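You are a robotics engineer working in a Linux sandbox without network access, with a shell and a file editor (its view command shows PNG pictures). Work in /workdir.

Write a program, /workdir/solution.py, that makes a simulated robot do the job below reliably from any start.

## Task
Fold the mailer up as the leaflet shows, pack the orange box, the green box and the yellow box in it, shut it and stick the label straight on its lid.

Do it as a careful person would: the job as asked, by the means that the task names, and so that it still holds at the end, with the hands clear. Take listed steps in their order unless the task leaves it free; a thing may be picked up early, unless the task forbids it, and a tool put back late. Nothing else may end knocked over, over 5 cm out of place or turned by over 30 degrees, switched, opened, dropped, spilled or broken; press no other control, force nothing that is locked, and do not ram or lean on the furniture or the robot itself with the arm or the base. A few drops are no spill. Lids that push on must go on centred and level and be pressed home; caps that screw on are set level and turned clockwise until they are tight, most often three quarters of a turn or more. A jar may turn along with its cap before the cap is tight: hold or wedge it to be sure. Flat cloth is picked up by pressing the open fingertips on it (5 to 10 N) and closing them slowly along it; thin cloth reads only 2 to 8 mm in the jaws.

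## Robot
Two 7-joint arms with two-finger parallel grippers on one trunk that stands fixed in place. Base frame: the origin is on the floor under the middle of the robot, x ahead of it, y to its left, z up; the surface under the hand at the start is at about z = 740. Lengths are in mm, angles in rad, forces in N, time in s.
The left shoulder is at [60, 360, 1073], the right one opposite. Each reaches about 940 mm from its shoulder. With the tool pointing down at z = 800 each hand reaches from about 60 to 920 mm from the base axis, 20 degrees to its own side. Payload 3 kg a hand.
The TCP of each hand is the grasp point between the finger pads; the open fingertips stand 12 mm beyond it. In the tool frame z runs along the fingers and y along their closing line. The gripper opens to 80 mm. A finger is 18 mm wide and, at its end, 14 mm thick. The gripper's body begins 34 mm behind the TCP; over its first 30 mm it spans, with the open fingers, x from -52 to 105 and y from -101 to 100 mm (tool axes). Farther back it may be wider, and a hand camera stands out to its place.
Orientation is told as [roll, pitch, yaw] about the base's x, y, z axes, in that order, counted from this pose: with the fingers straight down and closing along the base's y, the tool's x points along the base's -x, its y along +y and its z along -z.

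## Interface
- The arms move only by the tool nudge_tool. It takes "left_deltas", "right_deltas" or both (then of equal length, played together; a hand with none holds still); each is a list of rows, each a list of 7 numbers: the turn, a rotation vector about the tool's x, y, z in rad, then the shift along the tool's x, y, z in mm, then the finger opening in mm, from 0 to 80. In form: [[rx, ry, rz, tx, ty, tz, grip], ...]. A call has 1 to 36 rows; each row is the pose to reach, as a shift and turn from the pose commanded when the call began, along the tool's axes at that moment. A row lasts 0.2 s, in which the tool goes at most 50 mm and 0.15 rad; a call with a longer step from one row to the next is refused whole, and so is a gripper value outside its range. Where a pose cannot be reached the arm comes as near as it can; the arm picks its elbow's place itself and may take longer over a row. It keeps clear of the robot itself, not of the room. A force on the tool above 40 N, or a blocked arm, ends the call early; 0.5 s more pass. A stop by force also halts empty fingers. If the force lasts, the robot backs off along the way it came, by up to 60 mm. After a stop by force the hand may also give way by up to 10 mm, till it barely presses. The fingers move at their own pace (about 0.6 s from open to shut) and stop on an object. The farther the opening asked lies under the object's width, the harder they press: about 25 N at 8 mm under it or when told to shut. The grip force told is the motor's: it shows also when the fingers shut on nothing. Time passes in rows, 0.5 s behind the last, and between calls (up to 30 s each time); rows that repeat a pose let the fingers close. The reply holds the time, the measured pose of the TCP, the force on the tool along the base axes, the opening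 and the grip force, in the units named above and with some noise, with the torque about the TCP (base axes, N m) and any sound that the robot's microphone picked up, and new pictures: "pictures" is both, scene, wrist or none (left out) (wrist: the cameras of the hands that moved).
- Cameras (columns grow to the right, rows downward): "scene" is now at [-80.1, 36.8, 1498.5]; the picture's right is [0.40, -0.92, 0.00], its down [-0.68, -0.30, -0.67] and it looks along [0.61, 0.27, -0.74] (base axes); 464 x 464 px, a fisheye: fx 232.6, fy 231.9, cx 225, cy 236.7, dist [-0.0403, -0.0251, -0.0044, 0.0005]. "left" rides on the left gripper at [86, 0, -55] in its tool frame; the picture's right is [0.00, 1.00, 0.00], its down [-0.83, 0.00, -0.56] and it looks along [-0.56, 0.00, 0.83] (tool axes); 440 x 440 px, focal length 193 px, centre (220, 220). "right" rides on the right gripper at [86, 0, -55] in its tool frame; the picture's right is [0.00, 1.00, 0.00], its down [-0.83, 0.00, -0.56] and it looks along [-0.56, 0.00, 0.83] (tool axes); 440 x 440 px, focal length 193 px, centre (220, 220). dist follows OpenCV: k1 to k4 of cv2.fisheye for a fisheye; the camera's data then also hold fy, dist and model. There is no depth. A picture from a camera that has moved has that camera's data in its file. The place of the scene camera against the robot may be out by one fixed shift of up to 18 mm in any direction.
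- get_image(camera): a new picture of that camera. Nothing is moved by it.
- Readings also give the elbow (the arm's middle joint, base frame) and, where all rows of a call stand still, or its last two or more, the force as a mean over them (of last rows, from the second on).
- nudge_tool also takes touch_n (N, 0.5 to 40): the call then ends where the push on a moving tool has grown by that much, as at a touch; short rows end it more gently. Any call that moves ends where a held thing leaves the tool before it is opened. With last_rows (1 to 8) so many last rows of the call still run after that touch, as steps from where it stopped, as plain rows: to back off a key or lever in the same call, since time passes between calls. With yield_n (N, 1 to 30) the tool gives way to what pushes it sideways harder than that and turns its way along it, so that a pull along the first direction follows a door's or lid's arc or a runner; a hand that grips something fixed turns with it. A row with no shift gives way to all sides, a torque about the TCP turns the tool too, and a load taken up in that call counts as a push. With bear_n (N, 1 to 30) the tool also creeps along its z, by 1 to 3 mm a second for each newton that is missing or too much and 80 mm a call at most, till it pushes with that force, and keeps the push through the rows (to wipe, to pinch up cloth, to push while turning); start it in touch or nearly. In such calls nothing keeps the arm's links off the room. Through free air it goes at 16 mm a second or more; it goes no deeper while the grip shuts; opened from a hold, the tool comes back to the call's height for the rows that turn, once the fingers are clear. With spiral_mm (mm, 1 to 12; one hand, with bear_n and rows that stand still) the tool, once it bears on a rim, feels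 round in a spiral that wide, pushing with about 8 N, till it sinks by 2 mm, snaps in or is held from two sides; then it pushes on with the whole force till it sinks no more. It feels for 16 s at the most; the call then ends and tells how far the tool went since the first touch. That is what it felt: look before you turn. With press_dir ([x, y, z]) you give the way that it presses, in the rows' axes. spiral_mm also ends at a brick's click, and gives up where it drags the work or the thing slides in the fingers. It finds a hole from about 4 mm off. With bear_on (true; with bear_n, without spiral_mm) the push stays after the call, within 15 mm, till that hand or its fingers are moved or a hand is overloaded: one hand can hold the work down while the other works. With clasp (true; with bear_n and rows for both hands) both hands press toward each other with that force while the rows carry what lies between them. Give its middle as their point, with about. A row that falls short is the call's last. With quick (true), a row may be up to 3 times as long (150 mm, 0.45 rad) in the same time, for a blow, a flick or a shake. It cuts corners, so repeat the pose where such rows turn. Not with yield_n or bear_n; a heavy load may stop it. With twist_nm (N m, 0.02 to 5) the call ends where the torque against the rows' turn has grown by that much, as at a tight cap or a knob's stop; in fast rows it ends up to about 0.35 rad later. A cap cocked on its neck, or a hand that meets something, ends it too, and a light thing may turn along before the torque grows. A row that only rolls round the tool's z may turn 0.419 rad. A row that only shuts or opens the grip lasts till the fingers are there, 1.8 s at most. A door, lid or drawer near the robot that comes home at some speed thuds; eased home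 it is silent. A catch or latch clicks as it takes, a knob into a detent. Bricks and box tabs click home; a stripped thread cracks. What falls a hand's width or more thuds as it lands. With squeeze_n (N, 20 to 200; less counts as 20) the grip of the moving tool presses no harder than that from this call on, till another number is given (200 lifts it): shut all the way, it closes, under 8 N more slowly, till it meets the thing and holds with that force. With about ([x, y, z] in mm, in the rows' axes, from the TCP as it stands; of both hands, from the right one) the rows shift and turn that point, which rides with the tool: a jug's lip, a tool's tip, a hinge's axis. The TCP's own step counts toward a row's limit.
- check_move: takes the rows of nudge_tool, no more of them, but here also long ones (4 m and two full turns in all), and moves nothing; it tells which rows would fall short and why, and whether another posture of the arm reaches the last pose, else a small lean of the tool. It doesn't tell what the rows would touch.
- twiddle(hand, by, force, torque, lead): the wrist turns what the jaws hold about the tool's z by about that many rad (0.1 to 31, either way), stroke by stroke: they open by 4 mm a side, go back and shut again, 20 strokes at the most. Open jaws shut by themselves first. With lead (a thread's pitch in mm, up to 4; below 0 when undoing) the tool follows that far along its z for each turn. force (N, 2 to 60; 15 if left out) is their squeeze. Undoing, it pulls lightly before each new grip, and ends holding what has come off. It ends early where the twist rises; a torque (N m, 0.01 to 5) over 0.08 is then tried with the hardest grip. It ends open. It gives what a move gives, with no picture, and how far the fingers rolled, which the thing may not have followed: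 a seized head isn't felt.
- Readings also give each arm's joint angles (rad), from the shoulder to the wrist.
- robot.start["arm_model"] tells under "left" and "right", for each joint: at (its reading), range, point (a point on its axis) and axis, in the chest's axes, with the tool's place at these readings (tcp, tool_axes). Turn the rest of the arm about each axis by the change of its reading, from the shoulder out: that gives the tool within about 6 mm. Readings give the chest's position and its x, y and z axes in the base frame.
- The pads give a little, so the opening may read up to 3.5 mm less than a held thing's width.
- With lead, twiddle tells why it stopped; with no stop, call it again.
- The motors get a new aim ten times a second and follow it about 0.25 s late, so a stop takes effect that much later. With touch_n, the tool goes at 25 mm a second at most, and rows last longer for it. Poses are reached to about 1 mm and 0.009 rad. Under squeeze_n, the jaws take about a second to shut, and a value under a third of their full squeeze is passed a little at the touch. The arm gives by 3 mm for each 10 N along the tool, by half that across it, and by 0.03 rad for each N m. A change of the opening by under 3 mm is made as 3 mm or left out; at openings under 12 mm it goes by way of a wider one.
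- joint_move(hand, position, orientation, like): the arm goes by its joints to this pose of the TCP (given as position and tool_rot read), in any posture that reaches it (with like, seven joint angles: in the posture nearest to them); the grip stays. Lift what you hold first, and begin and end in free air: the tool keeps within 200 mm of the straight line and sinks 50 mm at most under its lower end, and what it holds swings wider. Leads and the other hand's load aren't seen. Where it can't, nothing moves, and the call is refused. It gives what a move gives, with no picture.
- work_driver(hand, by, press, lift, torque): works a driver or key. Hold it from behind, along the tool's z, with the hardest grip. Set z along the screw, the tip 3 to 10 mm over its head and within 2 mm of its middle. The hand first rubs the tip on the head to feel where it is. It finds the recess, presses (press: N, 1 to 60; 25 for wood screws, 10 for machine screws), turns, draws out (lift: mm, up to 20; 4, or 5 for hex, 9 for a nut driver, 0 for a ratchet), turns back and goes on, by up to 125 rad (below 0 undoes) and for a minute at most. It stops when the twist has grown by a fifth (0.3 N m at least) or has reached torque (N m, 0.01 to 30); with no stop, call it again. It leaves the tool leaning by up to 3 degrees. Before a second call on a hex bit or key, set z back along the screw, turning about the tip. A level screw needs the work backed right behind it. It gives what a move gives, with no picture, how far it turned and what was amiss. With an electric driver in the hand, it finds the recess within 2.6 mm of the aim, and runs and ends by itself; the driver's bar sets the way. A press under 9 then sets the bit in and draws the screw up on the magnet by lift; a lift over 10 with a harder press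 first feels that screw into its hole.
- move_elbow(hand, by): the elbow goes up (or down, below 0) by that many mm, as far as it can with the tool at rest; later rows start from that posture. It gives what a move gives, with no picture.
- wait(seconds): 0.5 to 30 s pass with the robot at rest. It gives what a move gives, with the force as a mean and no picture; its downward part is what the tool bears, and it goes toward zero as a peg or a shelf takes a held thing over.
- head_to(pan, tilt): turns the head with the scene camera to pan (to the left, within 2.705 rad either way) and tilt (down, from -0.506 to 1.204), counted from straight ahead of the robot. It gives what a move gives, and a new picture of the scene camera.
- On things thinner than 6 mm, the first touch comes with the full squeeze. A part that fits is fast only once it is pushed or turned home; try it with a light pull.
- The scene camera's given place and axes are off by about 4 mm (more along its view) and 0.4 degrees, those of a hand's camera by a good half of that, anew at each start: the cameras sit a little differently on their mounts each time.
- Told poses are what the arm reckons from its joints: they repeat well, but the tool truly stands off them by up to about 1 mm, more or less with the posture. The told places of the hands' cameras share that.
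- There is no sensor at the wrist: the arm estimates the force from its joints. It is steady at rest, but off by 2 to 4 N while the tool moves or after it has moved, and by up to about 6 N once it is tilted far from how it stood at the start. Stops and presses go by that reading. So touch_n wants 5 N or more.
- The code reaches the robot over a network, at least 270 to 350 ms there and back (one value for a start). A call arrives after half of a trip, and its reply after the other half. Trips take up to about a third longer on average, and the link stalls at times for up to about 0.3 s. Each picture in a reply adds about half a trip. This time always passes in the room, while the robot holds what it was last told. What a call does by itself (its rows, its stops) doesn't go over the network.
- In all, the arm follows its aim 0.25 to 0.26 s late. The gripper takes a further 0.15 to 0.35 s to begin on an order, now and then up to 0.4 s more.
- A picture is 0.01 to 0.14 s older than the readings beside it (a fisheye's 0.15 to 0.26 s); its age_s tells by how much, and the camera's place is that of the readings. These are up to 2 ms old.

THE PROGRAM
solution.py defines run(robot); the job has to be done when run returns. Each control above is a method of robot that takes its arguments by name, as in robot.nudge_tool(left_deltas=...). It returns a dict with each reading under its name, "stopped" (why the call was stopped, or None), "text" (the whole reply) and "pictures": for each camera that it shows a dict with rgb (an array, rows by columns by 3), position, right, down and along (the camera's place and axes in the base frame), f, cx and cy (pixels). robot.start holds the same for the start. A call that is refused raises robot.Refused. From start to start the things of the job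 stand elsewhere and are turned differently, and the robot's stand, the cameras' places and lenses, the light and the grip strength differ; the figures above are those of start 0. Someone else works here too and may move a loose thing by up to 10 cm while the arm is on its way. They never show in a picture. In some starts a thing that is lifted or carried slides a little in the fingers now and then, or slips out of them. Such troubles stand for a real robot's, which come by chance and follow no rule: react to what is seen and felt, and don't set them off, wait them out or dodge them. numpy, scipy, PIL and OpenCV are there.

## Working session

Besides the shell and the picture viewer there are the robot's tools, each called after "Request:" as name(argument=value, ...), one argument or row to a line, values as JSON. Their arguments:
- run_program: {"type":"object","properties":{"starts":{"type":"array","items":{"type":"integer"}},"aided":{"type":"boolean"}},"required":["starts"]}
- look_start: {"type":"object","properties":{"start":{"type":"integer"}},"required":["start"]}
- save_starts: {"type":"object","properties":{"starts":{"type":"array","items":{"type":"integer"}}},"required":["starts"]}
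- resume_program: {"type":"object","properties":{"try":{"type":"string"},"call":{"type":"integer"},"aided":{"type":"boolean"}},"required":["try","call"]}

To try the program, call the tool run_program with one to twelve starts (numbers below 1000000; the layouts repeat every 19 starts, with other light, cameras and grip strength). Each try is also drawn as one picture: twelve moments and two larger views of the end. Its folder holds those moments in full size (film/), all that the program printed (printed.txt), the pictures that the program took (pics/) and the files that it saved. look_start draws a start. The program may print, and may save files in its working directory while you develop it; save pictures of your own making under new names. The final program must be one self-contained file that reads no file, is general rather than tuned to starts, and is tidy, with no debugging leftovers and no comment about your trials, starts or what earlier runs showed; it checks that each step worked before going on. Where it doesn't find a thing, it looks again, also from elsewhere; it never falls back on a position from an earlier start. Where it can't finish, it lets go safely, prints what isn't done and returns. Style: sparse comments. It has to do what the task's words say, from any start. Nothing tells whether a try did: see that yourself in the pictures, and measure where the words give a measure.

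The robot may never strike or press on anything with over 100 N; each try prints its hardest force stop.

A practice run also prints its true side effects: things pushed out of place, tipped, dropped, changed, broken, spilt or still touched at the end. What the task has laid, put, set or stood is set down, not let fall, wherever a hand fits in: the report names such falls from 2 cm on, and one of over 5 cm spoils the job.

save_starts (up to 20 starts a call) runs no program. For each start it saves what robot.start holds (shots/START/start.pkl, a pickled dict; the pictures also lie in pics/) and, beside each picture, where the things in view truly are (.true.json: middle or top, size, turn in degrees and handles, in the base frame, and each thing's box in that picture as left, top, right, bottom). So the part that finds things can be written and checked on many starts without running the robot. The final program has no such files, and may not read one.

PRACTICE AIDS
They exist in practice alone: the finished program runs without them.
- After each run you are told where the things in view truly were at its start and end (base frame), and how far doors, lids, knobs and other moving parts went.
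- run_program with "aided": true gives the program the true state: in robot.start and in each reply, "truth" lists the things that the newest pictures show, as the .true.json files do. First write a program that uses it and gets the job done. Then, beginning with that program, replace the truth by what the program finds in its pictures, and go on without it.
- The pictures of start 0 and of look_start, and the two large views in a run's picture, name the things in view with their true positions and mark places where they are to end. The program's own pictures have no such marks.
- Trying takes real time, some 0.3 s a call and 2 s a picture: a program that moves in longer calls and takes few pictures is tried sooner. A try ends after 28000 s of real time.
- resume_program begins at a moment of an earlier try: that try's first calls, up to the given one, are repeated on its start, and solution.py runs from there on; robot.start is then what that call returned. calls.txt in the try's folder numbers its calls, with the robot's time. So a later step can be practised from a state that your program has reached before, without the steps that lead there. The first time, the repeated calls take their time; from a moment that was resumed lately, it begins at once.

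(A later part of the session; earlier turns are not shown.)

Request:
run_program(
  starts=[0,9,17,2],
  aided=true,
)

```text
start 0: the program ran to its end; ended at 934 s after 238 calls; force stops 1, the hardest at 53 N; side effects: none; picture: runs/066_start0/film.png
truly, at the start (base frame, mm): mailer middle [523.0, 65.0, 741.0], turned -95.0 degrees; orange box middle [584.0, -273.0, 756.0], turned -84.0 degrees; mailer inside top [527.0, 64.0, 743.0], turned -95.0 degrees; green box middle [668.0, -269.0, 756.0], turned -91.0 degrees; yellow box middle [752.0, -264.0, 756.0], turned -85.0 degrees; label middle [661.0, 444.0, 815.0], turned -91.0 degrees; mailer left back ear middle [629.0, 179.0, 741.0], turned to 0.0 degrees (shut 90.0, open 0.0); mailer left outer wall middle [534.0, 199.0, 741.0], turned to 0.0 degrees (shut 90.0, open 0.0); mailer left wall top middle [537.0, 239.0, 741.0], turned to 0.0 degrees (shut 90.0, open 0.0); mailer left inner wall middle [540.0, 278.0, 741.0], turned to 0.0 degrees (shut 90.0, open 0.0); mailer left lid wing middle [726.0, 163.0, 741.0], turned to 0.0 degrees (shut 90.0, open 0.0); mailer right inner wall middle [506.0, -149.0, 741.0], turned to 0.0 degrees (shut 90.0, open 0.0); mailer back wall middle [621.0, 57.0, 741.0], turned to -0.0 degrees (shut 90.0, open 0.0); service kit board middle [669.0, -268.0, 744.0], turned -87.0 degrees; mailer left front ear middle [437.0, 195.0, 741.0], turned to -0.0 degrees (shut 90.0, open 0.0); mailer right wall top middle [509.0, -110.0, 741.0], turned to 0.0 degrees (shut 90.0, open 0.0)
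truly, at the end (base frame, mm): mailer middle [728.0, 37.0, 803.0], turned -106.0 degrees; orange box middle [584.0, -273.0, 756.0], turned -84.0 degrees; green box middle [668.0, -269.0, 756.0], turned -91.0 degrees; yellow box middle [752.0, -264.0, 756.0], turned -85.0 degrees; label middle [661.0, 444.0, 815.0], turned -91.0 degrees; mailer left lid wing middle [645.0, 181.0, 828.0], turned to -5.5 degrees (shut 90.0, open 0.0); mailer lid middle [615.0, 71.0, 826.0], turned to 42.0 degrees (shut 90.0, open 0.0); mailer back wall middle [693.0, 48.0, 865.0], turned to 89.2 degrees (shut 90.0, open 0.0); mailer right lid wing middle [581.0, -39.0, 827.0], turned to -3.9 degrees (shut 90.0, open 0.0); mailer left outer wall middle [720.0, 142.0, 803.0], turned to 89.7 degrees (shut 90.0, open 0.0); service kit board middle [669.0, -268.0, 744.0], turned -87.0 degrees; mailer right outer wall middle [665.0, -47.0, 803.0], turned to 89.7 degrees (shut 90.0, open 0.0); mailer tuck flap middle [548.0, 90.0, 764.0], turned to 0.5 degrees (shut 90.0, open 0.0); label feeder middle [687.0, 444.0, 777.0], turned -91.0 degrees
truly, parts that move: mailer left back ear turns from 90 (shut) to 0 (open) degrees: 0 at the start, -19.4 to 146.5 on the way, 89.6 at the end; mailer left outer wall turns from 90 (shut) to 0 (open) degrees: 0 at the start, -1.2 to 90.4 on the way, 89.7 at the end; mailer left wall top turns from 90 (shut) to 0 (open) degrees: 0 at the start, -0.9 to 94.9 on the way, 94.9 at the end; mailer left inner wall turns from 90 (shut) to 0 (open) degrees: 0 at the start, 0 to 136.4 on the way, 85.4 at the end; mailer left lid wing turns from 90 (shut) to 0 (open) degrees: 0 at the start, -17.9 to 5.7 on the way, -5.5 at the end; mailer right inner wall turns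 from 90 (shut) to 0 (open) degrees: 0 at the start, -0.1 to 105.8 on the way, 97.6 at the end; mailer back wall turns from 90 (shut) to 0 (open) degrees: -0 at the start, -0 to 144.5 on the way, 89.2 at the end; mailer left front ear turns from 90 (shut) to 0 (open) degrees: -0 at the start, -49.4 to 148.2 on the way, 89.6 at the end
Stopped in 11 pack the orange box: the mailer cannot be made out

start 9: the program ran to its end; ended at 885 s after 237 calls; force stops 3, the hardest at 58 N; side effects: none; picture: runs/066_start9/film.png
truly, at the start (base frame, mm): mailer middle [379.0, -63.0, 741.0], turned -89.0 degrees; orange box middle [602.0, -343.0, 756.0], turned 115.0 degrees; mailer inside top [383.0, -63.0, 743.0], turned -89.0 degrees; green box middle [524.0, -374.0, 756.0], turned 108.0 degrees; yellow box middle [446.0, -405.0, 756.0], turned 114.0 degrees; label middle [501.0, 381.0, 815.0], turned -83.0 degrees; service kit board middle [523.0, -375.0, 744.0], turned 112.0 degrees; mailer left back ear middle [473.0, 62.0, 741.0], turned to 0.0 degrees (shut 90.0, open 0.0); mailer left lid wing middle [571.0, 56.0, 741.0], turned to 0.0 degrees (shut 90.0, open 0.0); mailer back wall middle [477.0, -61.0, 741.0], turned to -0.0 degrees (shut 90.0, open 0.0); mailer left outer wall middle [376.0, 72.0, 741.0], turned to 0.0 degrees (shut 90.0, open 0.0); mailer left wall top middle [376.0, 112.0, 741.0], turned to 0.0 degrees (shut 90.0, open 0.0); mailer lid middle [574.0, -59.0, 741.0], turned to -0.0 degrees (shut 90.0, open 0.0); mailer left inner wall middle [375.0, 151.0, 741.0], turned to 0.0 degrees (shut 90.0, open 0.0); mailer right inner wall middle [383.0, -277.0, 741.0], turned to 0.0 degrees (shut 90.0, open 0.0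); mailer right lid wing middle [576.0, -173.0, 741.0], turned to 0.0 degrees (shut 90.0, open 0.0)
truly, at the end (base frame, mm): mailer middle [423.0, 73.0, 741.0], turned -93.0 degrees; orange box middle [602.0, -343.0, 756.0], turned 115.0 degrees; mailer inside top [427.0, 73.0, 743.0], turned -93.0 degrees; green box middle [524.0, -374.0, 756.0], turned 108.0 degrees; yellow box middle [446.0, -405.0, 756.0], turned 114.0 degrees; label middle [501.0, 381.0, 815.0], turned -83.0 degrees; mailer right lid wing middle [483.0, -45.0, 874.0], turned to -4.0 degrees (shut 90.0, open 0.0); mailer left lid wing middle [495.0, 183.0, 875.0], turned to 0.8 degrees (shut 90.0, open 0.0); mailer tuck flap middle [492.0, 69.0, 967.0], turned to -0.7 degrees (shut 90.0, open 0.0); mailer left wall top middle [429.0, 168.0, 814.0], turned to 93.4 degrees (shut 90.0, open 0.0); mailer right inner wall middle [413.0, -98.0, 787.0], turned to 91.5 degrees (shut 90.0, open 0.0); mailer lid middle [488.0, 69.0, 874.0], turned to -0.5 degrees (shut 90.0, open 0.0); mailer right back ear middle [452.0, -25.0, 777.0], turned to 87.4 degrees (shut 90.0, open 0.0); mailer left outer wall middle [429.0, 172.0, 778.0], turned to 89.6 degrees (shut 90.0, open 0.0); mailer left inner wall middle [429.0, 164.0, 778.0], turned to 86.1 degrees (shut 90.0, open 0.0); mailer left back ear middle [464.0, 166.0, 777.0], turned to 89.5 degrees (shut 90.0, open 0.0)
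truly, parts that move: mailer left back ear turns from 90 (shut) to 0 (open) degrees: 0 at the start, -19.2 to 147.4 on the way, 89.5 at the end; mailer left lid wing turns from 90 (shut) to 0 (open) degrees: 0 at the start, 0 to 5 on the way, 0.8 at the end; mailer back wall turns from 90 (shut) to 0 (open) degrees: -0 at the start, -0 to 144.5 on the way, 88.7 at the end; mailer left outer wall turns from 90 (shut) to 0 (open) degrees: 0 at the start, -0.1 to 90.4 on the way, 89.6 at the end; mailer left wall top turns from 90 (shut) to 0 (open) degrees: 0 at the start, -1 to 94.8 on the way, 93.4 at the end; mailer lid turns from 90 (shut) to 0 (open) degrees: -0 at the start, -5.8 to 8.9 on the way, -0.5 at the end; mailer left inner wall turns from 90 (shut) to 0 (open) degrees: 0 at the start, 0 to 132 on the way, 86.1 at the end; mailer right inner wall turns from 90 (shut) to 0 (open) degrees: 0 at the start, 0 to 152.3 on the way, 91.5 at the end
Stopped in 10 fold and lock the right wall: stopped in row 3 (left hand): the force on the tool passed its limit at 40 N (the readings are from after the stop); the commanded pose is now the measured one

start 17: the program ran to its end; ended at 1117 s after 299 calls; force stops 1, the hardest at 47 N; side effects: none; picture: runs/066_start17/film.png
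truly, at the start (base frame, mm): mailer middle [444.0, 102.0, 741.0], turned -114.0 degrees; orange box middle [624.0, -317.0, 756.0], turned 86.0 degrees; mailer inside top [448.0, 100.0, 743.0], turned -114.0 degrees; green box middle [540.0, -308.0, 756.0], turned 79.0 degrees; yellow box middle [457.0, -298.0, 756.0], turned 85.0 degrees; label middle [558.0, 428.0, 815.0], turned -85.0 degrees; mailer left inner wall middle [531.0, 298.0, 741.0], turned to 0.0 degrees (shut 90.0, open 0.0); mailer left back ear middle [582.0, 175.0, 741.0], turned to 0.0 degrees (shut 90.0, open 0.0); label feeder middle [584.0, 431.0, 777.0], turned -85.0 degrees; mailer left wall top middle [515.0, 262.0, 741.0], turned to 0.0 degrees (shut 90.0, open 0.0); mailer left outer wall middle [499.0, 225.0, 741.0], turned to 0.0 degrees (shut 90.0, open 0.0); service kit board middle [539.0, -308.0, 744.0], turned 83.0 degrees; mailer left lid wing middle [668.0, 128.0, 741.0], turned to 0.0 degrees (shut 90.0, open 0.0); mailer left front ear middle [405.0, 253.0, 741.0], turned to -0.0 degrees (shut 90.0, open 0.0); mailer back wall middle [534.0, 62.0, 741.0], turned to -0.0 degrees (shut 90.0, open 0.0); mailer lid middle [622.0, 23.0, 741.0], turned to -0.0 degrees (shut 90.0, open 0.0)
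truly, at the end (base frame, mm): mailer middle [506.0, 116.0, 741.0], turned -96.0 degrees; orange box middle [624.0, -317.0, 756.0], turned 86.0 degrees; mailer inside top [510.0, 116.0, 743.0], turned -96.0 degrees; green box middle [540.0, -308.0, 756.0], turned 79.0 degrees; yellow box middle [457.0, -298.0, 756.0], turned 85.0 degrees; label middle [558.0, 428.0, 815.0], turned -85.0 degrees; mailer right lid wing middle [559.0, -5.0, 875.0], turned to -3.4 degrees (shut 90.0, open 0.0); mailer left lid wing middle [582.0, 223.0, 875.0], turned to -0.8 degrees (shut 90.0, open 0.0); mailer tuck flap middle [572.0, 109.0, 967.0], turned to -0.5 degrees (shut 90.0, open 0.0); mailer left wall top middle [516.0, 211.0, 814.0], turned to 94.5 degrees (shut 90.0, open 0.0); mailer right inner wall middle [491.0, -29.0, 780.0], turned to 34.4 degrees (shut 90.0, open 0.0); mailer lid middle [570.0, 109.0, 874.0], turned to -0.5 degrees (shut 90.0, open 0.0); mailer right back ear middle [530.0, 14.0, 777.0], turned to 81.4 degrees (shut 90.0, open 0.0); mailer left outer wall middle [517.0, 214.0, 778.0], turned to 89.7 degrees (shut 90.0, open 0.0); mailer right wall top middle [488.0, -54.0, 750.0], turned to 94.0 degrees (shut 90.0, open 0.0); mailer right front ear middle [463.0, 25.0, 776.0], turned to 89.0 degrees (shut 90.0, open 0.0)
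truly, parts that move: mailer left inner wall turns from 90 (shut) to 0 (open) degrees: 0 at the start, 0 to 131.6 on the way, 84.8 at the end; mailer left back ear turns from 90 (shut) to 0 (open) degrees: 0 at the start, -18.2 to 149.2 on the way, 89.6 at the end; mailer left wall top turns from 90 (shut) to 0 (open) degrees: 0 at the start, -1.1 to 94.8 on the way, 94.5 at the end; mailer left outer wall turns from 90 (shut) to 0 (open) degrees: 0 at the start, -0.9 to 90.4 on the way, 89.7 at the end; mailer left lid wing turns from 90 (shut) to 0 (open) degrees: 0 at the start, -1.1 to 5.2 on the way, -0.8 at the end; mailer left front ear turns from 90 (shut) to 0 (open) degrees: -0 at the start, -47.9 to 150.8 on the way, 89.6 at the end; mailer back wall turns from 90 (shut) to 0 (open) degrees: -0 at the start, -0 to 144.1 on the way, 89.2 at the end; mailer lid turns from 90 (shut) to 0 (open) degrees: -0 at the start, -5.3 to 8.3 on the way, -0.5 at the end
Stopped in 10 fold and lock the right wall: the tabs did not click

start 2: the program ran to its end; ended at 765 s after 217 calls; force stops 2, the hardest at 57 N; side effects: none; picture: runs/066_start2/film.png
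truly, at the start (base frame, mm): mailer middle [455.0, -37.0, 741.0], turned -91.0 degrees; orange box middle [673.0, -384.0, 756.0], turned 88.0 degrees; mailer inside top [459.0, -37.0, 743.0], turned -91.0 degrees; green box middle [590.0, -376.0, 756.0], turned 81.0 degrees; yellow box middle [506.0, -368.0, 756.0], turned 87.0 degrees; label middle [618.0, 248.0, 815.0], turned -61.0 degrees; mailer right inner wall middle [452.0, -251.0, 741.0], turned to 0.0 degrees (shut 90.0, open 0.0); mailer right wall top middle [453.0, -212.0, 741.0], turned to 0.0 degrees (shut 90.0, open 0.0); mailer right outer wall middle [453.0, -172.0, 741.0], turned to 0.0 degrees (shut 90.0, open 0.0); service kit board middle [589.0, -376.0, 744.0], turned 85.0 degrees; mailer right back ear middle [550.0, -161.0, 741.0], turned to 0.0 degrees (shut 90.0, open 0.0); mailer left front ear middle [360.0, 87.0, 741.0], turned to -0.0 degrees (shut 90.0, open 0.0); mailer left outer wall middle [457.0, 98.0, 741.0], turned to 0.0 degrees (shut 90.0, open 0.0); mailer right front ear middle [357.0, -159.0, 741.0], turned to 0.0 degrees (shut 90.0, open 0.0); mailer front wall middle [357.0, -36.0, 741.0], turned to 0.0 degrees (shut 90.0, open 0.0); mailer left wall top middle [458.0, 138.0, 741.0], turned to 0.0 degrees (shut 90.0, open 0.0)
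truly, at the end (base frame, mm): mailer middle [507.0, -66.0, 741.0], turned -90.0 degrees; orange box middle [514.0, -113.0, 751.0], turned -3.0 degrees; mailer inside top [511.0, -66.0, 743.0], turned -90.0 degrees; green box middle [511.0, -17.0, 751.0], turned 3.0 degrees; yellow box middle [506.0, -370.0, 756.0], turned 87.0 degrees; label middle [618.0, 247.0, 815.0], turned -61.0 degrees; mailer left lid wing middle [570.0, 49.0, 875.0], turned to 1.1 degrees (shut 90.0, open 0.0); mailer right lid wing middle [573.0, -180.0, 874.0], turned to -4.2 degrees (shut 90.0, open 0.0); mailer tuck flap middle [574.0, -65.0, 967.0], turned to -0.7 degrees (shut 90.0, open 0.0); mailer left wall top middle [506.0, 30.0, 815.0], turned to 84.5 degrees (shut 90.0, open 0.0); mailer right wall top middle [507.0, -161.0, 815.0], turned to 78.5 degrees (shut 90.0, open 0.0); label feeder middle [640.0, 259.0, 777.0], turned -61.0 degrees; mailer lid middle [571.0, -65.0, 874.0], turned to -0.9 degrees (shut 90.0, open 0.0); service kit board middle [589.0, -377.0, 744.0], turned 85.0 degrees; mailer left outer wall middle [506.0, 33.0, 778.0], turned to 89.6 degrees (shut 90.0, open 0.0); mailer right outer wall middle [507.0, -164.0, 778.0], turned to 89.7 degrees (shut 90.0, open 0.0)
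truly, parts that move: mailer right inner wall turns from 90 (shut) to 0 (open) degrees: 0 at the start, 0 to 135.3 on the way, 100.8 at the end; mailer right wall top turns from 90 (shut) to 0 (open) degrees: 0 at the start, -1 to 79.7 on the way, 78.5 at the end; mailer right outer wall turns from 90 (shut) to 0 (open) degrees: 0 at the start, -2.6 to 90.4 on the way, 89.7 at the end; mailer right back ear turns from 90 (shut) to 0 (open) degrees: 0 at the start, -14.8 to 148.8 on the way, 89.6 at the end; mailer left front ear turns from 90 (shut) to 0 (open) degrees: -0 at the start, -40.5 to 146.7 on the way, 89.6 at the end; mailer left outer wall turns from 90 (shut) to 0 (open) degrees: 0 at the start, -0.4 to 90.4 on the way, 89.6 at the end; mailer right front ear turns from 90 (shut) to 0 (open) degrees: 0 at the start, -40.5 to 150.3 on the way, 89.6 at the end; mailer front wall turns from 90 (shut) to 0 (open) degrees: 0 at the start, 0 to 151.4 on the way, 90 at the end
Stopped in 12 pack the green box: the mailer cannot be made out
```

```bash
cd /workdir; for s in 0 9 17 2; do echo "### $s"; grep -E "^==|SEEN|STOP|FAILED|WITHDRAW|REFUSED|reach|click|BOX|PACKED|Error" runs/066_start$s/log.txt | grep -v raise_elbow | sed -n '/^== 6/,$p' | cut -c1-210; done
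```

```text
### 0
== 6 fold in the left ears call 65
   SEEN (478.0,51.2,0.3) true (478.0,51.0,0.0) tilt 0 ov=0.95 F=91/? B=64/? lFE=-25/-25 lBE=-7/-8 rFE=91/89 rBE=90/88 rW=31/32 cpu 0.5
   SEEN (479.6,50.1,0.0) true (479.0,51.0,0.0) tilt 0 ov=0.96 F=77/? B=61/? lFE=92/87 lBE=89/87 rFE=91/89 rBE=91/88 rW=32/32 cpu 1.1
== 7 stand the walls upright call 87
   SEEN (480.8,51.1,-0.2) true (480.0,50.0,0.0) tilt 0 ov=0.95 F=93/? B=87/? lFE=92/87 lBE=89/87 rFE=91/89 rBE=91/88 rW=29/32 cpu 0.9
== 8 fold and lock the left wall call 96
104 t=403 roll_wall:991  l[24] e=8.0,56.2,-21.9 w=9.9 rF=-0,-0,5 STOP stopped in row 5 (left hand): the force on the tool passed its limit at 53 N (the readings
   WITHDRAW stopped in row 5 (left hand): the force on the tool passed i attempt:1203 <lambda>:1246 fold_wall:965 roll_wall:991 go:653 both:650 move:553
   SEEN (483.9,46.8,-0.2) true (483.0,48.0,0.0) tilt 0 ov=0.95 F=93/? B=87/? lFE=90/87 lBE=87/87 lT=-36/? lI=59/28 rFE=91/89 rBE=91/88 rW=29/32 cpu 4.3
126 t=483 latch_wall:1014  l[13] e=2.0,1.8,9.5 w=9.5 lF=-2,7,23 rF=-1,-1,26  heard: click, click
   SEEN (486.1,46.0,-0.4) true (485.0,48.0,0.0) tilt 0 ov=0.94 F=92/? B=89/? lFE=84/? lBE=82/90 lO=90/90 lT=68/79 lI=103/101 rFE=91/89 rBE=92/88 rW=28/32 cpu 1.4
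== 9 flatten the right wing call 130
   SEEN (487.4,49.5,0.8) true (487.0,51.0,1.0) tilt 0 ov=0.94 F=92/? B=88/? lFE=85/? lBE=81/90 lO=91/90 lT=67/80 lI=103/99 rFE=92/89 rBE=92/88 rW=-4/-4 cpu 0.6
== 10 fold and lock the right wall call 137
   WITHDRAW the tabs did not click attempt:1203 <lambda>:1248 fold_wall:966 latch_wall:1016
   SEEN (485.9,104.3,-0.6) true (486.0,105.0,-1.0) tilt 0 ov=0.94 F=93/? B=88/? lFE=86/? lBE=83/90 lO=91/90 lT=67/88 lI=103/91 rFE=92/? rBE=90/? rW=-3/-4 rT=-40/15 rI=61/6 cpu 4.1
198 t=756 latch_wall:1009  lF=2,-3,18 r[8] e=0.7,1.4,12.9 w=9.1 rF=-8,-3,27  heard: click, click
   SEEN (485.8,106.2,-0.9) true (485.0,107.0,-1.0) tilt 0 ov=0.93 F=92/? B=89/? lFE=85/? lBE=83/? lO=91/90 lT=66/93 lI=104/87 rFE=87/? rBE=85/90 rW=-3/-4 rO=93/90 rT=79/82 rI=108/? cpu 1.5
== 11 pack the orange box call 202
   BOX orange None true ([584.0, -273.0, 756.0], -84.0, 0)
   BOX green None true ([668.0, -269.0, 756.0], -91.0, 0)
   BOX orange None true ([584.0, -273.0, 756.0], -84.0, 0)
   WITHDRAW the orange box is not where it was attempt:1203 <lambda>:1233 pack:1077 pick:1061
   SEEN (482.5,159.7,8.9) true (482.0,161.0,9.0) tilt 0 ov=0.93 F=92/? B=88/89 lFE=86/? lBE=84/? lO=91/90 lT=66/93 lI=104/87 rFE=87/? rBE=85/? rW=-2/-4 rO=93/90 rT=79/82 rI=108/? cpu 0.6
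   SEEN (507.8,0.1,0.1) true (507.0,2.0,0.0) tilt 0 ov=0.93 F=92/? B=89/? lFE=86/? lBE=84/? lO=90/90 lT=65/93 lI=104/87 rFE=87/? rBE=85/? rW=-3/-4 rO=93/90 rT=79/82 rI=108/98 cpu 0.7
   BOX orange None true ([584.0, -273.0, 756.0], -84.0, 0)
   BOX green None true ([668.0, -269.0, 756.0], -91.0, 0)
   BOX yellow None true ([752.0, -264.0, 756.0], -85.0, 0)
   BOX orange None true ([584.0, -273.0, 756.0], -84.0, 0)
   WITHDRAW the orange box is not where it was attempt:1203 <lambda>:1233 pack:1077 pick:1061
   NOT SEEN span None true (592.0,130.0,-15.0) F=90 B=89 lid=28 lO=90 lT=93 lI=87 rW=-4 rT=82
   NOT SEEN span (250, 350) true (592.0,130.0,-15.0) F=90 B=89 lid=28 lO=90 lT=93 lI=87 rW=-4 rT=82
   NOT SEEN span None true (592.0,130.0,-15.0) F=90 lid=28 lO=90 lT=93 lI=87 rW=-4 rT=82 rI=98
   SEEN (593.5,130.1,-15.5) true (592.0,130.0,-15.0) tilt 0 ov=0.95 F=89/90 B=89/? lid=30/28 lFE=86/? lBE=85/? lO=92/90 lT=62/93 lI=105/87 rFE=82/? rBE=84/? rW=-7/-4 rO=92/? rT=80/82 rI=107/98 cpu 8.0
   NOT SEEN span None true (728.0,37.0,-16.0) F=90 B=89 lid=42 lBE=90 lW=-6 lO=90 rW=-4 rO=90 rT=82
   NOT SEEN span (250, 350) true (728.0,37.0,-16.0) F=90 B=89 lid=42 lBE=90 lW=-6 lO=90 rW=-4 rO=90 rT=82
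   NOT SEEN span None true None B=89 lid=42 lW=-6 lO=90 rW=-4 rO=90 rT=82
   NOT SEEN span (250, 350) true None B=89 lid=42 lW=-6 lO=90 rW=-4 rO=90 rT=82
   NOT SEEN span None true (728.0,37.0,-16.0) B=89 lid=42 lW=-6 lO=90 rW=-4 rO=90
   NOT SEEN span (250, 350) true (728.0,37.0,-16.0) B=89 lid=42 lW=-6 lO=90 rW=-4 rO=90
   WITHDRAW the mailer cannot be made out attempt:1202 make_room:803 look:738
   NOT SEEN span None true None F=90 B=89 lid=42 lBE=90 lW=-6 lO=90 rW=-4 rO=90 rT=82
   NOT SEEN span (250, 350) true None F=90 B=89 lid=42 lBE=90 lW=-6 lO=90 rW=-4 rO=90 rT=82
   NOT SEEN span None true None B=89 lid=42 lW=-6 lO=90 rW=-4 rO=90 rT=82
   NOT SEEN span (250, 350) true None B=89 lid=42 lW=-6 lO=90 rW=-4 rO=90 rT=82
   NOT SEEN span None true None B=89 lid=42 lW=-6 lO=90 rW=-4 rO=90
   NOT SEEN span (250, 350) true None B=89 lid=42 lW=-6 lO=90 rW=-4 rO=90
   WITHDRAW the mailer cannot be made out run:1368 <lambda>:1249 pack:1233 attempt:1207 look:738
FAILED pack the orange box the mailer cannot be made out
### 9
== 6 fold in the left ears call 76
   SEEN (434.1,-38.8,-0.0) true (435.0,-39.0,0.0) tilt 0 ov=0.95 F=93/? B=65/? lFE=-23/-23 lBE=-8/-8 rFE=90/86 rBE=89/88 rW=31/32 cpu 0.6
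   SEEN (434.6,-39.2,-0.3) true (435.0,-39.0,0.0) tilt 0 ov=0.96 F=77/? B=61/? lFE=93/89 lBE=90/87 rFE=91/86 rBE=89/88 rW=32/32 cpu 0.8
== 7 stand the walls upright call 98
   SEEN (435.2,-40.9,-0.4) true (436.0,-40.0,0.0) tilt 0 ov=0.95 F=93/? B=87/? lFE=93/89 lBE=90/87 rFE=91/86 rBE=89/88 rW=29/32 cpu 1.0
== 8 fold and lock the left wall call 107
   SEEN (416.2,-0.2,-0.0) true (417.0,1.0,0.0) tilt 0 ov=0.95 F=92/? B=84/? lFE=93/89 lBE=90/87 rFE=91/86 rBE=90/88 rW=29/32 cpu 0.6
120 t=452 roll_wall:991  l[24] e=7.5,58.4,-22.3 w=10.0 STOP stopped in row 4 (left hand): the force on the tool passed its limit at 58 N (the readings
   WITHDRAW stopped in row 4 (left hand): the force on the tool passed i attempt:1203 <lambda>:1246 fold_wall:965 roll_wall:991 go:653 both:650 move:553
   SEEN (417.7,-4.0,-0.1) true (418.0,-3.0,0.0) tilt 0 ov=0.94 F=92/? B=84/? lFE=90/89 lBE=89/87 lT=-33/? lI=65/28 rFE=91/86 rBE=90/88 rW=29/32 cpu 3.4
148 t=552 latch_wall:1014  l[13] e=1.8,1.0,9.4 w=9.0 lF=-2,5,30 rF=-3,-4,31  heard: click, click
   SEEN (420.6,-5.8,-0.6) true (421.0,-4.0,0.0) tilt 0 ov=0.95 F=91/? B=89/? lFE=85/? lBE=83/90 lO=91/90 lT=69/79 lI=103/101 rFE=91/86 rBE=90/88 rW=29/32 cpu 1.5
== 9 flatten the right wing call 153
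   SEEN (422.4,-5.0,0.6) true (423.0,-3.0,1.0) tilt 0 ov=0.95 F=92/? B=89/? lid=-3/-1 lFE=85/? lBE=83/90 lO=91/90 lT=68/92 lI=103/88 rFE=91/86 rBE=91/88 rW=-4/-4 cpu 0.7
== 10 fold and lock the right wall call 160
168 t=623 roll_wall:991  lF=2,-1,6 r[24] e=26.4,-57.4,-22.8 w=10.0 STOP stopped in row 4 (right hand): the force on the tool passed its limit at 48 N (the reading
   WITHDRAW stopped in row 4 (right hand): the force on the tool passed  attempt:1203 <lambda>:1248 fold_wall:965 roll_wall:991 go:653 both:650 move:553
   SEEN (424.2,-1.7,0.4) true (425.0,0.0,0.0) tilt 0 ov=0.95 F=91/? B=89/? lid=-3/-1 lFE=85/? lBE=82/90 lO=91/90 lT=67/92 lI=103/88 rFE=91/? rBE=90/88 rW=-4/-4 rO=3/? rT=-37/? rI=60/28 cpu 4.2
   WITHDRAW the tabs did not click attempt:1203 <lambda>:1248 fold_wall:966 latch_wall:1016
   NOT SEEN span None true (425.0,75.0,-5.0) B=89 lBE=90 lO=90 lT=93 lI=86 rW=-4 rI=92
   SEEN (424.5,73.9,-4.4) true (425.0,75.0,-5.0) tilt 0 ov=0.95 F=93/? B=89/89 lFE=85/? lBE=84/90 lO=92/90 lT=67/93 lI=103/86 rFE=90/? rBE=92/? rW=-4/-4 rO=10/? rT=-7/? rI=100/92 cpu 3.2
233 t=870 latch_wall:1004  lF=1,-5,13 r[7] e=0.4,3.3,0.2 w=2.6 STOP stopped in row 3 (left hand): the force on the tool passed its limit at 40 N (the readings
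   WITHDRAW stopped in row 3 (left hand): the force on the tool passed i attempt:1203 <lambda>:1248 fold_wall:966 latch_wall:1004 go:653 both:650 move:553
   SEEN (423.0,71.6,-3.5) true (423.0,73.0,-3.0) tilt 0 ov=0.94 F=93/? B=89/? lFE=85/? lBE=83/90 lO=91/90 lT=65/93 lI=104/86 rFE=91/? rBE=91/87 rW=-4/-4 rO=9/? rI=94/92 cpu 3.1
   WITHDRAW stopped in row 3 (left hand): the force on the tool passed i run:1368 <lambda>:1220 attempt:1210 attempt:1203 <lambda>:1248 fold_wall:966 latch_wall:1004 go:653 both:650 move:553
FAILED fold and lock the right wall stopped in row 3 (left hand): the force on the tool passed its limit at 40 N (the readings are from after the stop); the commanded pose is now the measured one
### 17
== 6 fold in the left ears call 71
   SEEN (415.7,40.6,-0.0) true (416.0,41.0,0.0) tilt 0 ov=0.96 F=91/? B=66/? lFE=-24/-24 lBE=-6/-7 rFE=92/89 rBE=85/81 rW=30/31 cpu 0.5
   SEEN (417.1,39.2,-0.3) true (418.0,40.0,0.0) tilt 0 ov=0.96 F=77/? B=62/? lFE=88/89 lBE=87/88 rFE=93/89 rBE=85/81 rW=31/31 cpu 0.8
== 7 stand the walls upright call 93
   SEEN (417.1,38.4,-0.3) true (418.0,40.0,0.0) tilt 0 ov=0.95 F=93/? B=86/? lFE=88/89 lBE=87/88 rFE=93/89 rBE=85/81 rW=29/31 cpu 0.8
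== 8 fold and lock the left wall call 102
110 t=418 roll_wall:991  l[24] e=7.5,57.9,-21.6 w=10.0 STOP stopped in row 4 (left hand): the force on the tool passed its limit at 47 N (the readings
   WITHDRAW stopped in row 4 (left hand): the force on the tool passed i attempt:1203 <lambda>:1246 fold_wall:965 roll_wall:991 go:653 both:650 move:553
   SEEN (419.0,34.8,-0.4) true (419.0,36.0,0.0) tilt 0 ov=0.94 F=93/? B=86/? lFE=90/89 lBE=85/88 lT=-33/? lI=64/28 rFE=93/89 rBE=86/81 rW=29/31 cpu 4.2
126 t=477 roll_wall:997  l[3] e=-0.4,1.7,0.4 w=23.9 STOP stopped in row 3 (left hand): the held thing left the tool; the commanded pose is now the 
127 t=478 roll_wall:997  r[6] e=1.1,0.0,10.0 w=80.0 STOP stopped in row 1 (left hand): the held thing left the tool; the commanded pose is now the 
137 t=508 latch_wall:1014  l[13] e=1.2,3.6,9.5 w=9.3 lF=-2,11,30 rF=-0,-3,27  heard: click, click
   SEEN (421.3,34.9,-0.8) true (422.0,37.0,-1.0) tilt 0 ov=0.94 F=93/? B=89/? lFE=86/? lBE=81/90 lO=89/90 lT=67/82 lI=103/97 rFE=93/89 rBE=86/81 rW=29/30 cpu 1.4
== 9 flatten the right wing call 141
   SEEN (505.5,73.9,-0.2) true (506.0,75.0,0.0) tilt 0 ov=0.95 F=92/? B=89/? lFE=85/? lBE=82/90 lO=90/90 lT=66/82 lI=103/97 rFE=93/89 rBE=86/81 rW=29/30 cpu 0.5
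   SEEN (506.0,76.8,-0.1) true (506.0,79.0,0.0) tilt 0 ov=0.95 F=92/? B=88/? lFE=85/? lBE=82/90 lO=89/90 lT=66/90 lI=104/90 rFE=93/89 rBE=86/81 rW=-4/-4 cpu 0.7
== 10 fold and lock the right wall call 155
   WITHDRAW the tabs did not click attempt:1203 <lambda>:1248 fold_wall:966 latch_wall:1016
   NOT SEEN span None true (493.0,133.0,1.0) lBE=90 lO=90 lT=91 lI=88 rW=-4 rT=93 rI=5
   SEEN (492.9,131.2,1.4) true (493.0,133.0,1.0) tilt 0 ov=0.93 F=93/? B=89/? lFE=85/? lBE=83/90 lO=90/90 lT=65/91 lI=104/88 rFE=90/? rBE=90/? rW=-4/-4 rO=13/? rT=-0/93 rI=100/5 cpu 3.4
   WITHDRAW the tabs did not click attempt:1203 <lambda>:1248 fold_wall:966 latch_wall:1016
   SEEN (500.3,123.9,-2.4) true (501.0,126.0,-3.0) tilt 0 ov=0.94 F=92/? B=90/? lFE=85/? lBE=83/? lO=89/90 lT=64/94 lI=104/? rFE=89/89 rBE=90/81 rW=-3/-4 rO=11/? rT=29/94 rI=101/34 cpu 4.6
   WITHDRAW the tabs did not click attempt:1203 <lambda>:1248 fold_wall:966 latch_wall:1016
   SEEN (505.7,113.9,-6.0) true (506.0,116.0,-6.0) tilt 0 ov=0.94 F=93/? B=90/? lFE=85/? lBE=83/? lO=89/90 lT=63/94 lI=104/? rFE=90/89 rBE=90/81 rW=-3/-3 rO=11/? rT=30/94 rI=100/34 cpu 2.0
   WITHDRAW the tabs did not click run:1368 <lambda>:1220 attempt:1210 attempt:1203 <lambda>:1248 fold_wall:966 latch_wall:1016
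FAILED fold and lock the right wall the tabs did not click
### 2
== 6 fold in the left ears call 81
   SEEN (426.2,116.3,0.3) true (426.0,114.0,0.0) tilt 0 ov=0.96 F=91/? B=63/? lFE=-19/-19 rFE=92/88 rBE=91/88 rW=31/31 cpu 0.6
   SEEN (427.6,115.3,0.1) true (428.0,114.0,0.0) tilt 0 ov=0.96 F=78/? B=60/? lFE=91/86 lBE=90/88 rFE=92/88 rBE=92/88 rW=31/31 cpu 1.0
== 7 stand the walls upright call 105
   SEEN (427.4,113.8,0.2) true (427.0,114.0,0.0) tilt 0 ov=0.95 F=92/? B=85/? lFE=91/86 lBE=89/88 rFE=93/88 rBE=92/88 rW=28/31 cpu 1.1
== 8 fold and lock the left wall call 115
123 t=437 roll_wall:991  l[24] e=7.7,55.5,-21.5 w=10.1 STOP stopped in row 5 (left hand): the force on the tool passed its limit at 57 N (the readings
   WITHDRAW stopped in row 5 (left hand): the force on the tool passed i attempt:1203 <lambda>:1246 fold_wall:965 roll_wall:991 go:653 both:650 move:553
   SEEN (430.2,110.9,-0.2) true (430.0,111.0,0.0) tilt 0 ov=0.95 F=92/? B=85/? lFE=90/86 lBE=87/88 lO=3/? lT=-36/? lI=59/29 rFE=93/88 rBE=92/88 rW=28/31 cpu 4.3
144 t=507 latch_wall:1014  l[13] e=1.7,1.2,8.5 w=9.4 lF=-7,8,20 rF=-4,-0,25  heard: click, click
   SEEN (433.1,110.1,-0.8) true (433.0,111.0,-1.0) tilt 0 ov=0.95 F=91/? B=89/? lFE=84/? lBE=82/90 lO=90/90 lT=70/79 lI=103/101 rFE=93/88 rBE=92/88 rW=28/31 cpu 1.6
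== 9 flatten the right wing call 149
   SEEN (435.3,111.1,0.1) true (435.0,111.0,0.0) tilt 0 ov=0.94 F=91/? B=88/? lFE=84/? lBE=81/90 lO=90/90 lT=69/84 lI=103/96 rFE=93/88 rBE=92/88 rW=-4/-4 cpu 0.9
== 10 fold and lock the right wall call 156
164 t=577 roll_wall:991  lF=-2,2,6 r[24] e=26.6,-54.4,-21.1 w=0.7 STOP stopped in row 5 (right hand): the force on the tool passed its limit at 46 N (the reading
   WITHDRAW stopped in row 5 (right hand): the force on the tool passed  attempt:1203 <lambda>:1248 fold_wall:965 roll_wall:991 go:653 both:650 move:553
   SEEN (437.0,115.6,-0.0) true (437.0,116.0,0.0) tilt 0 ov=0.95 F=91/? B=89/? lFE=84/? lBE=82/90 lO=90/90 lT=68/84 lI=103/96 rFE=92/? rBE=91/88 rW=-4/-4 rO=3/? rT=-36/? rI=60/28 cpu 3.8
185 t=651 latch_wall:1014  lF=-3,2,22 r[13] e=0.7,-0.1,9.3 w=9.4 rF=-1,-3,23  heard: click, click
   SEEN (436.2,117.4,-0.9) true (436.0,117.0,-1.0) tilt 0 ov=0.93 F=91/? B=90/? lFE=84/? lBE=82/? lO=92/90 lT=68/85 lI=103/? rFE=86/? rBE=85/90 rW=-4/-4 rO=93/90 rT=81/79 rI=107/101 cpu 2.9
== 11 pack the orange box call 190
   SEEN (507.5,-65.8,0.3) true (507.0,-66.0,0.0) tilt 0 ov=0.93 F=92/? B=89/? lFE=84/? lBE=83/? lO=90/90 lT=67/85 lI=103/95 rFE=87/? rBE=86/? rW=-3/-4 rO=91/90 rT=80/78 rI=106/101 cpu 0.6
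   BOX orange (672.9,-383.3,88.3) true ([673.0, -384.0, 756.0], 88.0, 0)
   BOX green (589.1,-376.1,81.2) true ([590.0, -377.0, 756.0], 81.0, 0)
   BOX yellow (504.7,-368.9,87.4) true ([506.0, -370.0, 756.0], 87.0, 0)
   BOX orange (673.5,-382.2,87.6) true ([673.0, -384.0, 756.0], 88.0, 0)
   BOX orange (673.3,-381.6,87.8) true ([673.0, -384.0, 756.0], 88.0, 0)
   SEEN (507.3,-65.9,0.4) true (507.0,-66.0,0.0) tilt 0 ov=0.91 F=92/? B=89/? lFE=85/? lBE=83/? lO=90/90 lT=66/84 lI=103/95 rFE=87/? rBE=86/? rW=-3/-4 rO=92/90 rT=80/78 rI=106/101 cpu 0.6
   PACKED orange True (array([  6., -47.,  11.]), -3.0, 0)
== 12 pack the green box call 205
   BOX green (589.2,-376.4,81.1) true ([590.0, -377.0, 756.0], 81.0, 0)
   BOX yellow (505.5,-368.7,87.5) true ([506.0, -370.0, 756.0], 87.0, 0)
   BOX green (589.3,-376.4,80.7) true ([590.0, -377.0, 756.0], 81.0, 0)
   BOX green (589.5,-376.2,80.9) true ([590.0, -377.0, 756.0], 81.0, 0)
   NOT SEEN span None true (507.0,-66.0,0.0) lBE=90 lO=90 lT=84 rW=-4 rO=90 rT=78 rI=101
   NOT SEEN span (250, 350) true (507.0,-66.0,0.0) lBE=90 lO=90 lT=84 rW=-4 rO=90 rT=78 rI=101
   NOT SEEN span None true (507.0,-66.0,0.0) lO=90 lT=84 lI=95 rW=-4 rO=90 rT=78 rI=101
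   NOT SEEN span (250, 350) true (507.0,-66.0,0.0) lO=90 lT=84 lI=95 rW=-4 rO=90 rT=78 rI=101
   NOT SEEN span None true (507.0,-66.0,0.0) lO=90 lT=84 rW=-4 rO=90 rT=78
   NOT SEEN span (250, 350) true (507.0,-66.0,0.0) lO=90 lT=84 rW=-4 rO=90 rT=78
   WITHDRAW the mailer cannot be made out run:1368 <lambda>:1249 pack:1233 attempt:1207 look:738
FAILED pack the green box the mailer cannot be made out
```

```bash
cd /workdir; f(){ sed -n "/^== $2/,/^== $3/p" runs/066_start$1/log.txt | grep -A1 "roll_wall:9[89][0-9]" | grep -v "^--" | sed -E 's/ (F|B|lFE|lBE|rW|lW)=[-0-9]+//g' | cut -c1-130 | head -$4; }; for s in 0 17; do echo "### $s"; f $s 10 11 16 | sed -E 's/ l[OTI]=[-0-9]+//g'; done; echo "### 9 second"; f 9 10 11 26 | tail -16 | sed -E 's/ l[OTI]=[-0-9]+//g';  echo "### 2 second"; f 2 10 11 26 | tail -16 | sed -E 's/ l[OTI]=[-0-9]+//g'; echo "### left 0"; f 0 8 9 26 | tail -16; sed -n 985,997p solution.py | cut -c1-100
```

```text
### 0
140 t=538 roll_wall:986  lF=-3,-3,20 r[4] e=-0.5,-0.4,-0.1 w=0.0 
        T (488.0,51.0,1.0) tilt 0
143 t=546 roll_wall:988  lF=0,-1,18 r[13] e=-0.1,-2.8,-0.3 w=0.0 rF=1,-8,-0 
        T (488.0,54.0,0.0) tilt 0
144 t=551 roll_wall:989  lF=2,-1,18 r[20] e=0.5,-0.4,0.8 w=0.0 
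        T (488.0,55.0,0.0) tilt 0 rO=3 rT=32 rI=18
145 t=557 roll_wall:991  r[24] e=0.5,0.5,0.5 w=0.0 
        T (492.0,107.0,0.0) tilt 0 rT=15 rI=7
146 t=561 roll_wall:993  r[12] e=0.7,0.7,0.7 w=69.5 
        T (492.0,107.0,0.0) tilt 0 rT=15 rI=7
147 t=565 roll_wall:994  r[12] e=0.7,0.0,-0.3 w=42.6 
        T (492.0,107.0,0.0) tilt 0 rFE=89 rBE=87 rT=15 rI=7
148 t=568 roll_wall:996  r[10] e=1.1,-0.0,0.2 w=42.2 
        T (492.0,108.0,0.0) tilt 0 rFE=100 rBE=87 rT=15 rI=7
149 t=570 roll_wall:997  r[3] e=0.6,0.7,0.5 w=24.3 
        T (492.0,108.0,0.0) tilt 0 rFE=89 rBE=87 rT=15 rI=7
### 17
158 t=585 roll_wall:986  lF=0,-2,21 r[4] e=0.3,-0.4,0.6 w=0.0 
        T (507.0,79.0,0.0) tilt 1
161 t=593 roll_wall:988  lF=-1,0,20 r[13] e=0.1,-2.4,0.1 w=0.0 rF=1,-9,-2 
        T (507.0,81.0,0.0) tilt 0
162 t=598 roll_wall:989  lF=-1,0,20 r[20] e=0.2,-0.0,0.8 w=0.0 rF=1,-4,-0 
        T (507.0,82.0,0.0) tilt 0 rO=4 rT=34 rI=16
163 t=604 roll_wall:991  r[24] e=-0.4,0.2,0.7 w=0.0 
        T (504.0,135.0,0.0) tilt 1 rI=12
164 t=608 roll_wall:993  r[12] e=-0.6,0.4,0.2 w=70.1 
        T (504.0,136.0,0.0) tilt 0 rO=17 rT=68 rI=16
165 t=611 roll_wall:994  r[12] e=0.1,0.0,0.8 w=41.9 
        T (504.0,137.0,0.0) tilt 0 rFE=88 rBE=81 rO=14 rT=105 rI=13
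166 t=614 roll_wall:996  r[10] e=-0.3,-0.0,1.0 w=42.2 
        T (502.0,126.0,0.0) tilt 0 rFE=115 rBE=89 rT=144 rI=12
167 t=616 roll_wall:997  r[3] e=0.1,0.7,1.4 w=23.8 
        T (499.0,112.0,2.0) tilt 0 rFE=109 rBE=89 rT=145 rI=11
### 9 second
175 t=651 roll_wall:986  lF=-4,-3,20 r[4] e=0.2,-0.5,0.8 w=0.0 
        T (425.0,0.0,0.0) tilt 0 rI=28
178 t=659 roll_wall:988  lF=-1,-3,18 r[13] e=0.8,-1.0,0.1 w=0.0 
        T (425.0,0.0,0.0) tilt 0 rI=29
179 t=664 roll_wall:989  lF=-1,-3,16 r[20] e=0.4,0.2,-0.2 w=0.0 
        T (425.0,1.0,0.0) tilt 1 rO=4 rI=47
180 t=670 roll_wall:991  r[24] e=0.8,0.5,0.3 w=0.0 
        T (425.0,54.0,0.0) tilt 3 rT=7 rI=48
181 t=674 roll_wall:993  r[12] e=0.8,0.3,-0.2 w=69.6 
        T (425.0,56.0,0.0) tilt 2 rO=20 rT=12 rI=73
182 t=678 roll_wall:994  r[12] e=0.9,-0.1,0.1 w=41.6 
        T (424.0,58.0,-1.0) tilt 0 rFE=86 rBE=88 rO=32 rT=11 rI=103
183 t=681 roll_wall:996  r[10] e=0.8,0.0,0.9 w=41.6 
        T (424.0,58.0,-1.0) tilt 0 rFE=94 rBE=88 rO=17 rT=10 rI=147
184 t=683 roll_wall:997  r[3] e=0.4,0.5,0.0 w=23.8 
        T (424.0,58.0,-1.0) tilt 0 rFE=86 rBE=88 rO=3 rT=6 rI=145
### 2 second
171 t=604 roll_wall:986  lF=-9,1,25 r[4] e=0.0,-0.5,-0.3 w=0.0 
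        T (437.0,116.0,0.0) tilt 0 rI=28
174 t=611 roll_wall:988  lF=-7,1,24 r[13] e=0.0,-1.3,0.9 w=0.0 
        T (437.0,116.0,0.0) tilt 0 rI=30
175 t=616 roll_wall:989  lF=-7,1,24 r[20] e=-0.3,0.3,0.6 w=0.0 
        T (437.0,116.0,0.0) tilt 0 rO=6 rI=47
176 t=622 roll_wall:991  lF=-6,3,24 r[24] e=-0.2,-0.2,0.3 w=0.0 
        T (436.0,117.0,-1.0) tilt 0 rFE=88 rO=48 rT=6 rI=43
177 t=626 roll_wall:993  lF=-6,2,24 r[12] e=-0.1,-0.3,0.6 w=70.6 
        T (436.0,117.0,-1.0) tilt 0 rFE=88 rBE=88 rO=75 rT=8 rI=50
178 t=629 roll_wall:994  lF=-5,1,23 r[12] e=-0.5,0.8,2.0 w=41.8 
        T (436.0,117.0,-1.0) tilt 0 rFE=90 rBE=90 rO=90 rT=23 rI=72
179 t=632 roll_wall:996  lF=-5,2,23 r[10] e=-0.2,0.0,0.5 w=42.1 
        T (436.0,117.0,-1.0) tilt 0 rFE=89 rBE=89 rO=88 rT=18 rI=125
180 t=635 roll_wall:997  lF=-5,2,23 r[3] e=-0.7,2.0,0.1 w=24.5 rF=1,5,-0 
        T (436.0,117.0,-1.0) tilt 0 rFE=90 rBE=90 rO=90 rT=24 rI=135
### left 0
111 t=429 roll_wall:986  l[3] e=-0.9,-0.5,0.9 w=0.0 rF=-9,1,29 
        T (483.0,48.0,0.0) tilt 0 lI=28 rFE=89 rBE=88
114 t=437 roll_wall:988  l[13] e=-0.1,3.0,1.3 w=0.0 lF=1,11,6 rF=-7,0,28 
        T (484.0,48.0,0.0) tilt 0 lI=30 rFE=89 rBE=88
115 t=442 roll_wall:989  l[20] e=-0.3,0.7,0.1 w=0.0 rF=-6,1,28 
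        T (484.0,48.0,0.0) tilt 0 lO=5 lI=48 rFE=89 rBE=88
116 t=449 roll_wall:991  l[24] e=-0.1,0.1,0.1 w=0.0 rF=-3,-1,27 
        T (486.0,48.0,-1.0) tilt 0 lO=44 lT=9 lI=56 rFE=89 rBE=88
117 t=452 roll_wall:993  l[12] e=-0.4,-0.1,1.2 w=69.9 rF=-2,-0,27 
        T (486.0,48.0,-1.0) tilt 0 lO=73 lT=10 lI=59 rFE=89 rBE=88
118 t=456 roll_wall:994  l[12] e=0.0,0.3,-0.1 w=42.6 rF=-2,0,26 
        T (486.0,48.0,-1.0) tilt 0 lO=90 lT=12 lI=87 rFE=89 rBE=88
119 t=460 roll_wall:996  l[10] e=-0.6,-0.1,0.0 w=42.6 rF=-3,-0,27 
        T (486.0,48.0,-1.0) tilt 0 lO=90 lT=8 lI=132 rFE=89 rBE=88
120 t=462 roll_wall:997  l[3] e=-0.4,-1.5,0.1 w=25.5 lF=4,-5,0 rF=-2,-0,27 
        T (486.0,48.0,-1.0) tilt 0 lO=90 lT=20 lI=136 rFE=89 rBE=88

        self.go(side, rim(0, -8, 130 * UP))
        self.skim({side: rim(0, -8, SKIM * UP)})
        self.go(side, *[rim(0, bite, SKIM * UP) for bite in (2, 6, 6)], step=1.3)
        self.go(side, *[rim(angle, np.interp(angle, [20, 60], [6, 3])) for angle in range(3, 61, 3)]
        # Pushing low down, the finger's upward drag raises the outer wall rather than bending the i
        self.go(side, behind(0, 70, 50, 24, 0, 90, 0), behind(0, 82, 28, 22, 0, 90, 0), behind(12, 8
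                behind(22, 82, 38, 22, 0, 140, 0.7), behind(32, 82, 45, 28, 0), step=6)
        self.go(side, behind(40, 82, 45, 35, 70), behind(50, 82, 45, 42, 70), behind(60, 84, 45, 44,
        self.go(side, behind(72, 86, 45, 38, 70), behind(72, 86, 45, 38, 42), behind(80, 88, 45, 30,
                behind(88, 90, 45, 22, 42), step=6)
        self.go(side, straddle(50, 10, 42), straddle(35, 0, 42), step=4)
        self.go(side, *[straddle(35, 0, grip) for grip in (36, 30, 24)], step=3)
```

```bash
cd /workdir; grep -n "bite\|  60 \|32,82\|60,84\|88,90" -B1 runs/047*/log.txt | cut -c1-200 | head -30; grep -n "rO=" runs/04[67]*/log.txt | head -12 | cut -c1-220
```

```text
runs/046_start0/log.txt:2:     F=88.6 M=([507.0, 59.0, 741.0], -90.0, 0) lBE=95.8 lFE=91.6 lI=83.0 lO=51.9 lT=35.6 rFE=89.6 rI=110.0 rO=90.0 rT=70.1 rW=104.1
runs/046_start0/log.txt:4:     B=86.3 F=88.6 M=([507.0, 59.0, 742.0], -90.0, 0) lFE=89.6 lI=83.1 lO=51.6 lT=35.6 rFE=89.7 rI=104.0 rO=90.1 rT=76.3 rW=109.8
runs/046_start0/log.txt:6:     B=86.3 F=88.7 M=([507.0, 59.0, 741.0], -90.0, 0) lBE=93.2 lFE=88.0 lI=83.1 lO=51.4 lT=35.6 rFE=89.6 rI=111.5 rO=90.0 rT=68.5 rW=98.7
runs/046_start0/log.txt:8:     B=86.3 F=88.7 M=([507.0, 59.0, 742.0], -90.0, 0) lFE=87.1 lI=83.1 lO=51.2 lT=35.6 rFE=89.7 rI=101.8 rO=90.2 rT=78.5 rW=110.1
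runs/046_start0/log.txt:10:     B=86.3 F=88.7 M=([507.0, 59.0, 741.0], -90.0, 0) lBE=92.1 lFE=86.4 lI=83.2 lO=51.1 lT=35.6 rFE=89.6 rI=110.5 rO=90.0 rT=69.6 rW=98.7
runs/046_start0/log.txt:12:     B=86.3 F=88.7 M=([507.0, 59.0, 742.0], -90.0, 0) lFE=86.1 lI=83.2 lO=51.0 lT=35.6 rFE=89.8 rI=100.7 rO=90.2 rT=79.6 rW=110.4
runs/046_start0/log.txt:14:     B=86.3 F=88.7 M=([507.0, 58.0, 741.0], -90.0, 0) lBE=91.6 lFE=85.9 lI=83.2 lO=50.9 lT=35.6 rFE=89.6 rI=100.9 rO=89.7 rT=79.4 rW=98.3
runs/046_start0/log.txt:16:     F=88.7 M=([507.0, 58.0, 741.0], -90.0, 0) lBE=91.6 lFE=85.9 lI=83.2 lO=50.8 lT=35.6 rFE=89.7 rI=100.7 rO=90.1 rT=79.6 rW=103.5
runs/047_start0/log.txt:31:     B=88.0 F=88.6 M=([507.0, 68.0, 741.0], -90.0, 0) lFE=90.1 lI=95.6 lO=90.4 lT=84.7 rBE=84.7 rI=32.0 rO=2.9
runs/047_start0/log.txt:33:     M=([507.0, 68.0, 741.0], -91.0, 0) lBE=90.1 lFE=90.1 lI=95.4 lO=90.4 lT=84.9 lW=-3.6 rFE=86.5 rI=59.4 rO=29.8 rT=21.7
runs/047_start0/log.txt:35:     M=([506.0, 68.0, 741.0], -91.0, 0) lBE=90.1 lFE=90.0 lI=94.3 lO=90.4 lT=86.1 lW=-3.7 rFE=86.5 rI=63.5 rO=54.6 rT=22.2
runs/047_start0/log.txt:37:     M=([507.0, 68.0, 741.0], -91.0, 0) lBE=90.1 lFE=90.0 lI=93.8 lO=90.4 lT=86.5 rBE=88.4 rFE=88.8 rI=84.9 rO=81.1 rT=21.0
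```

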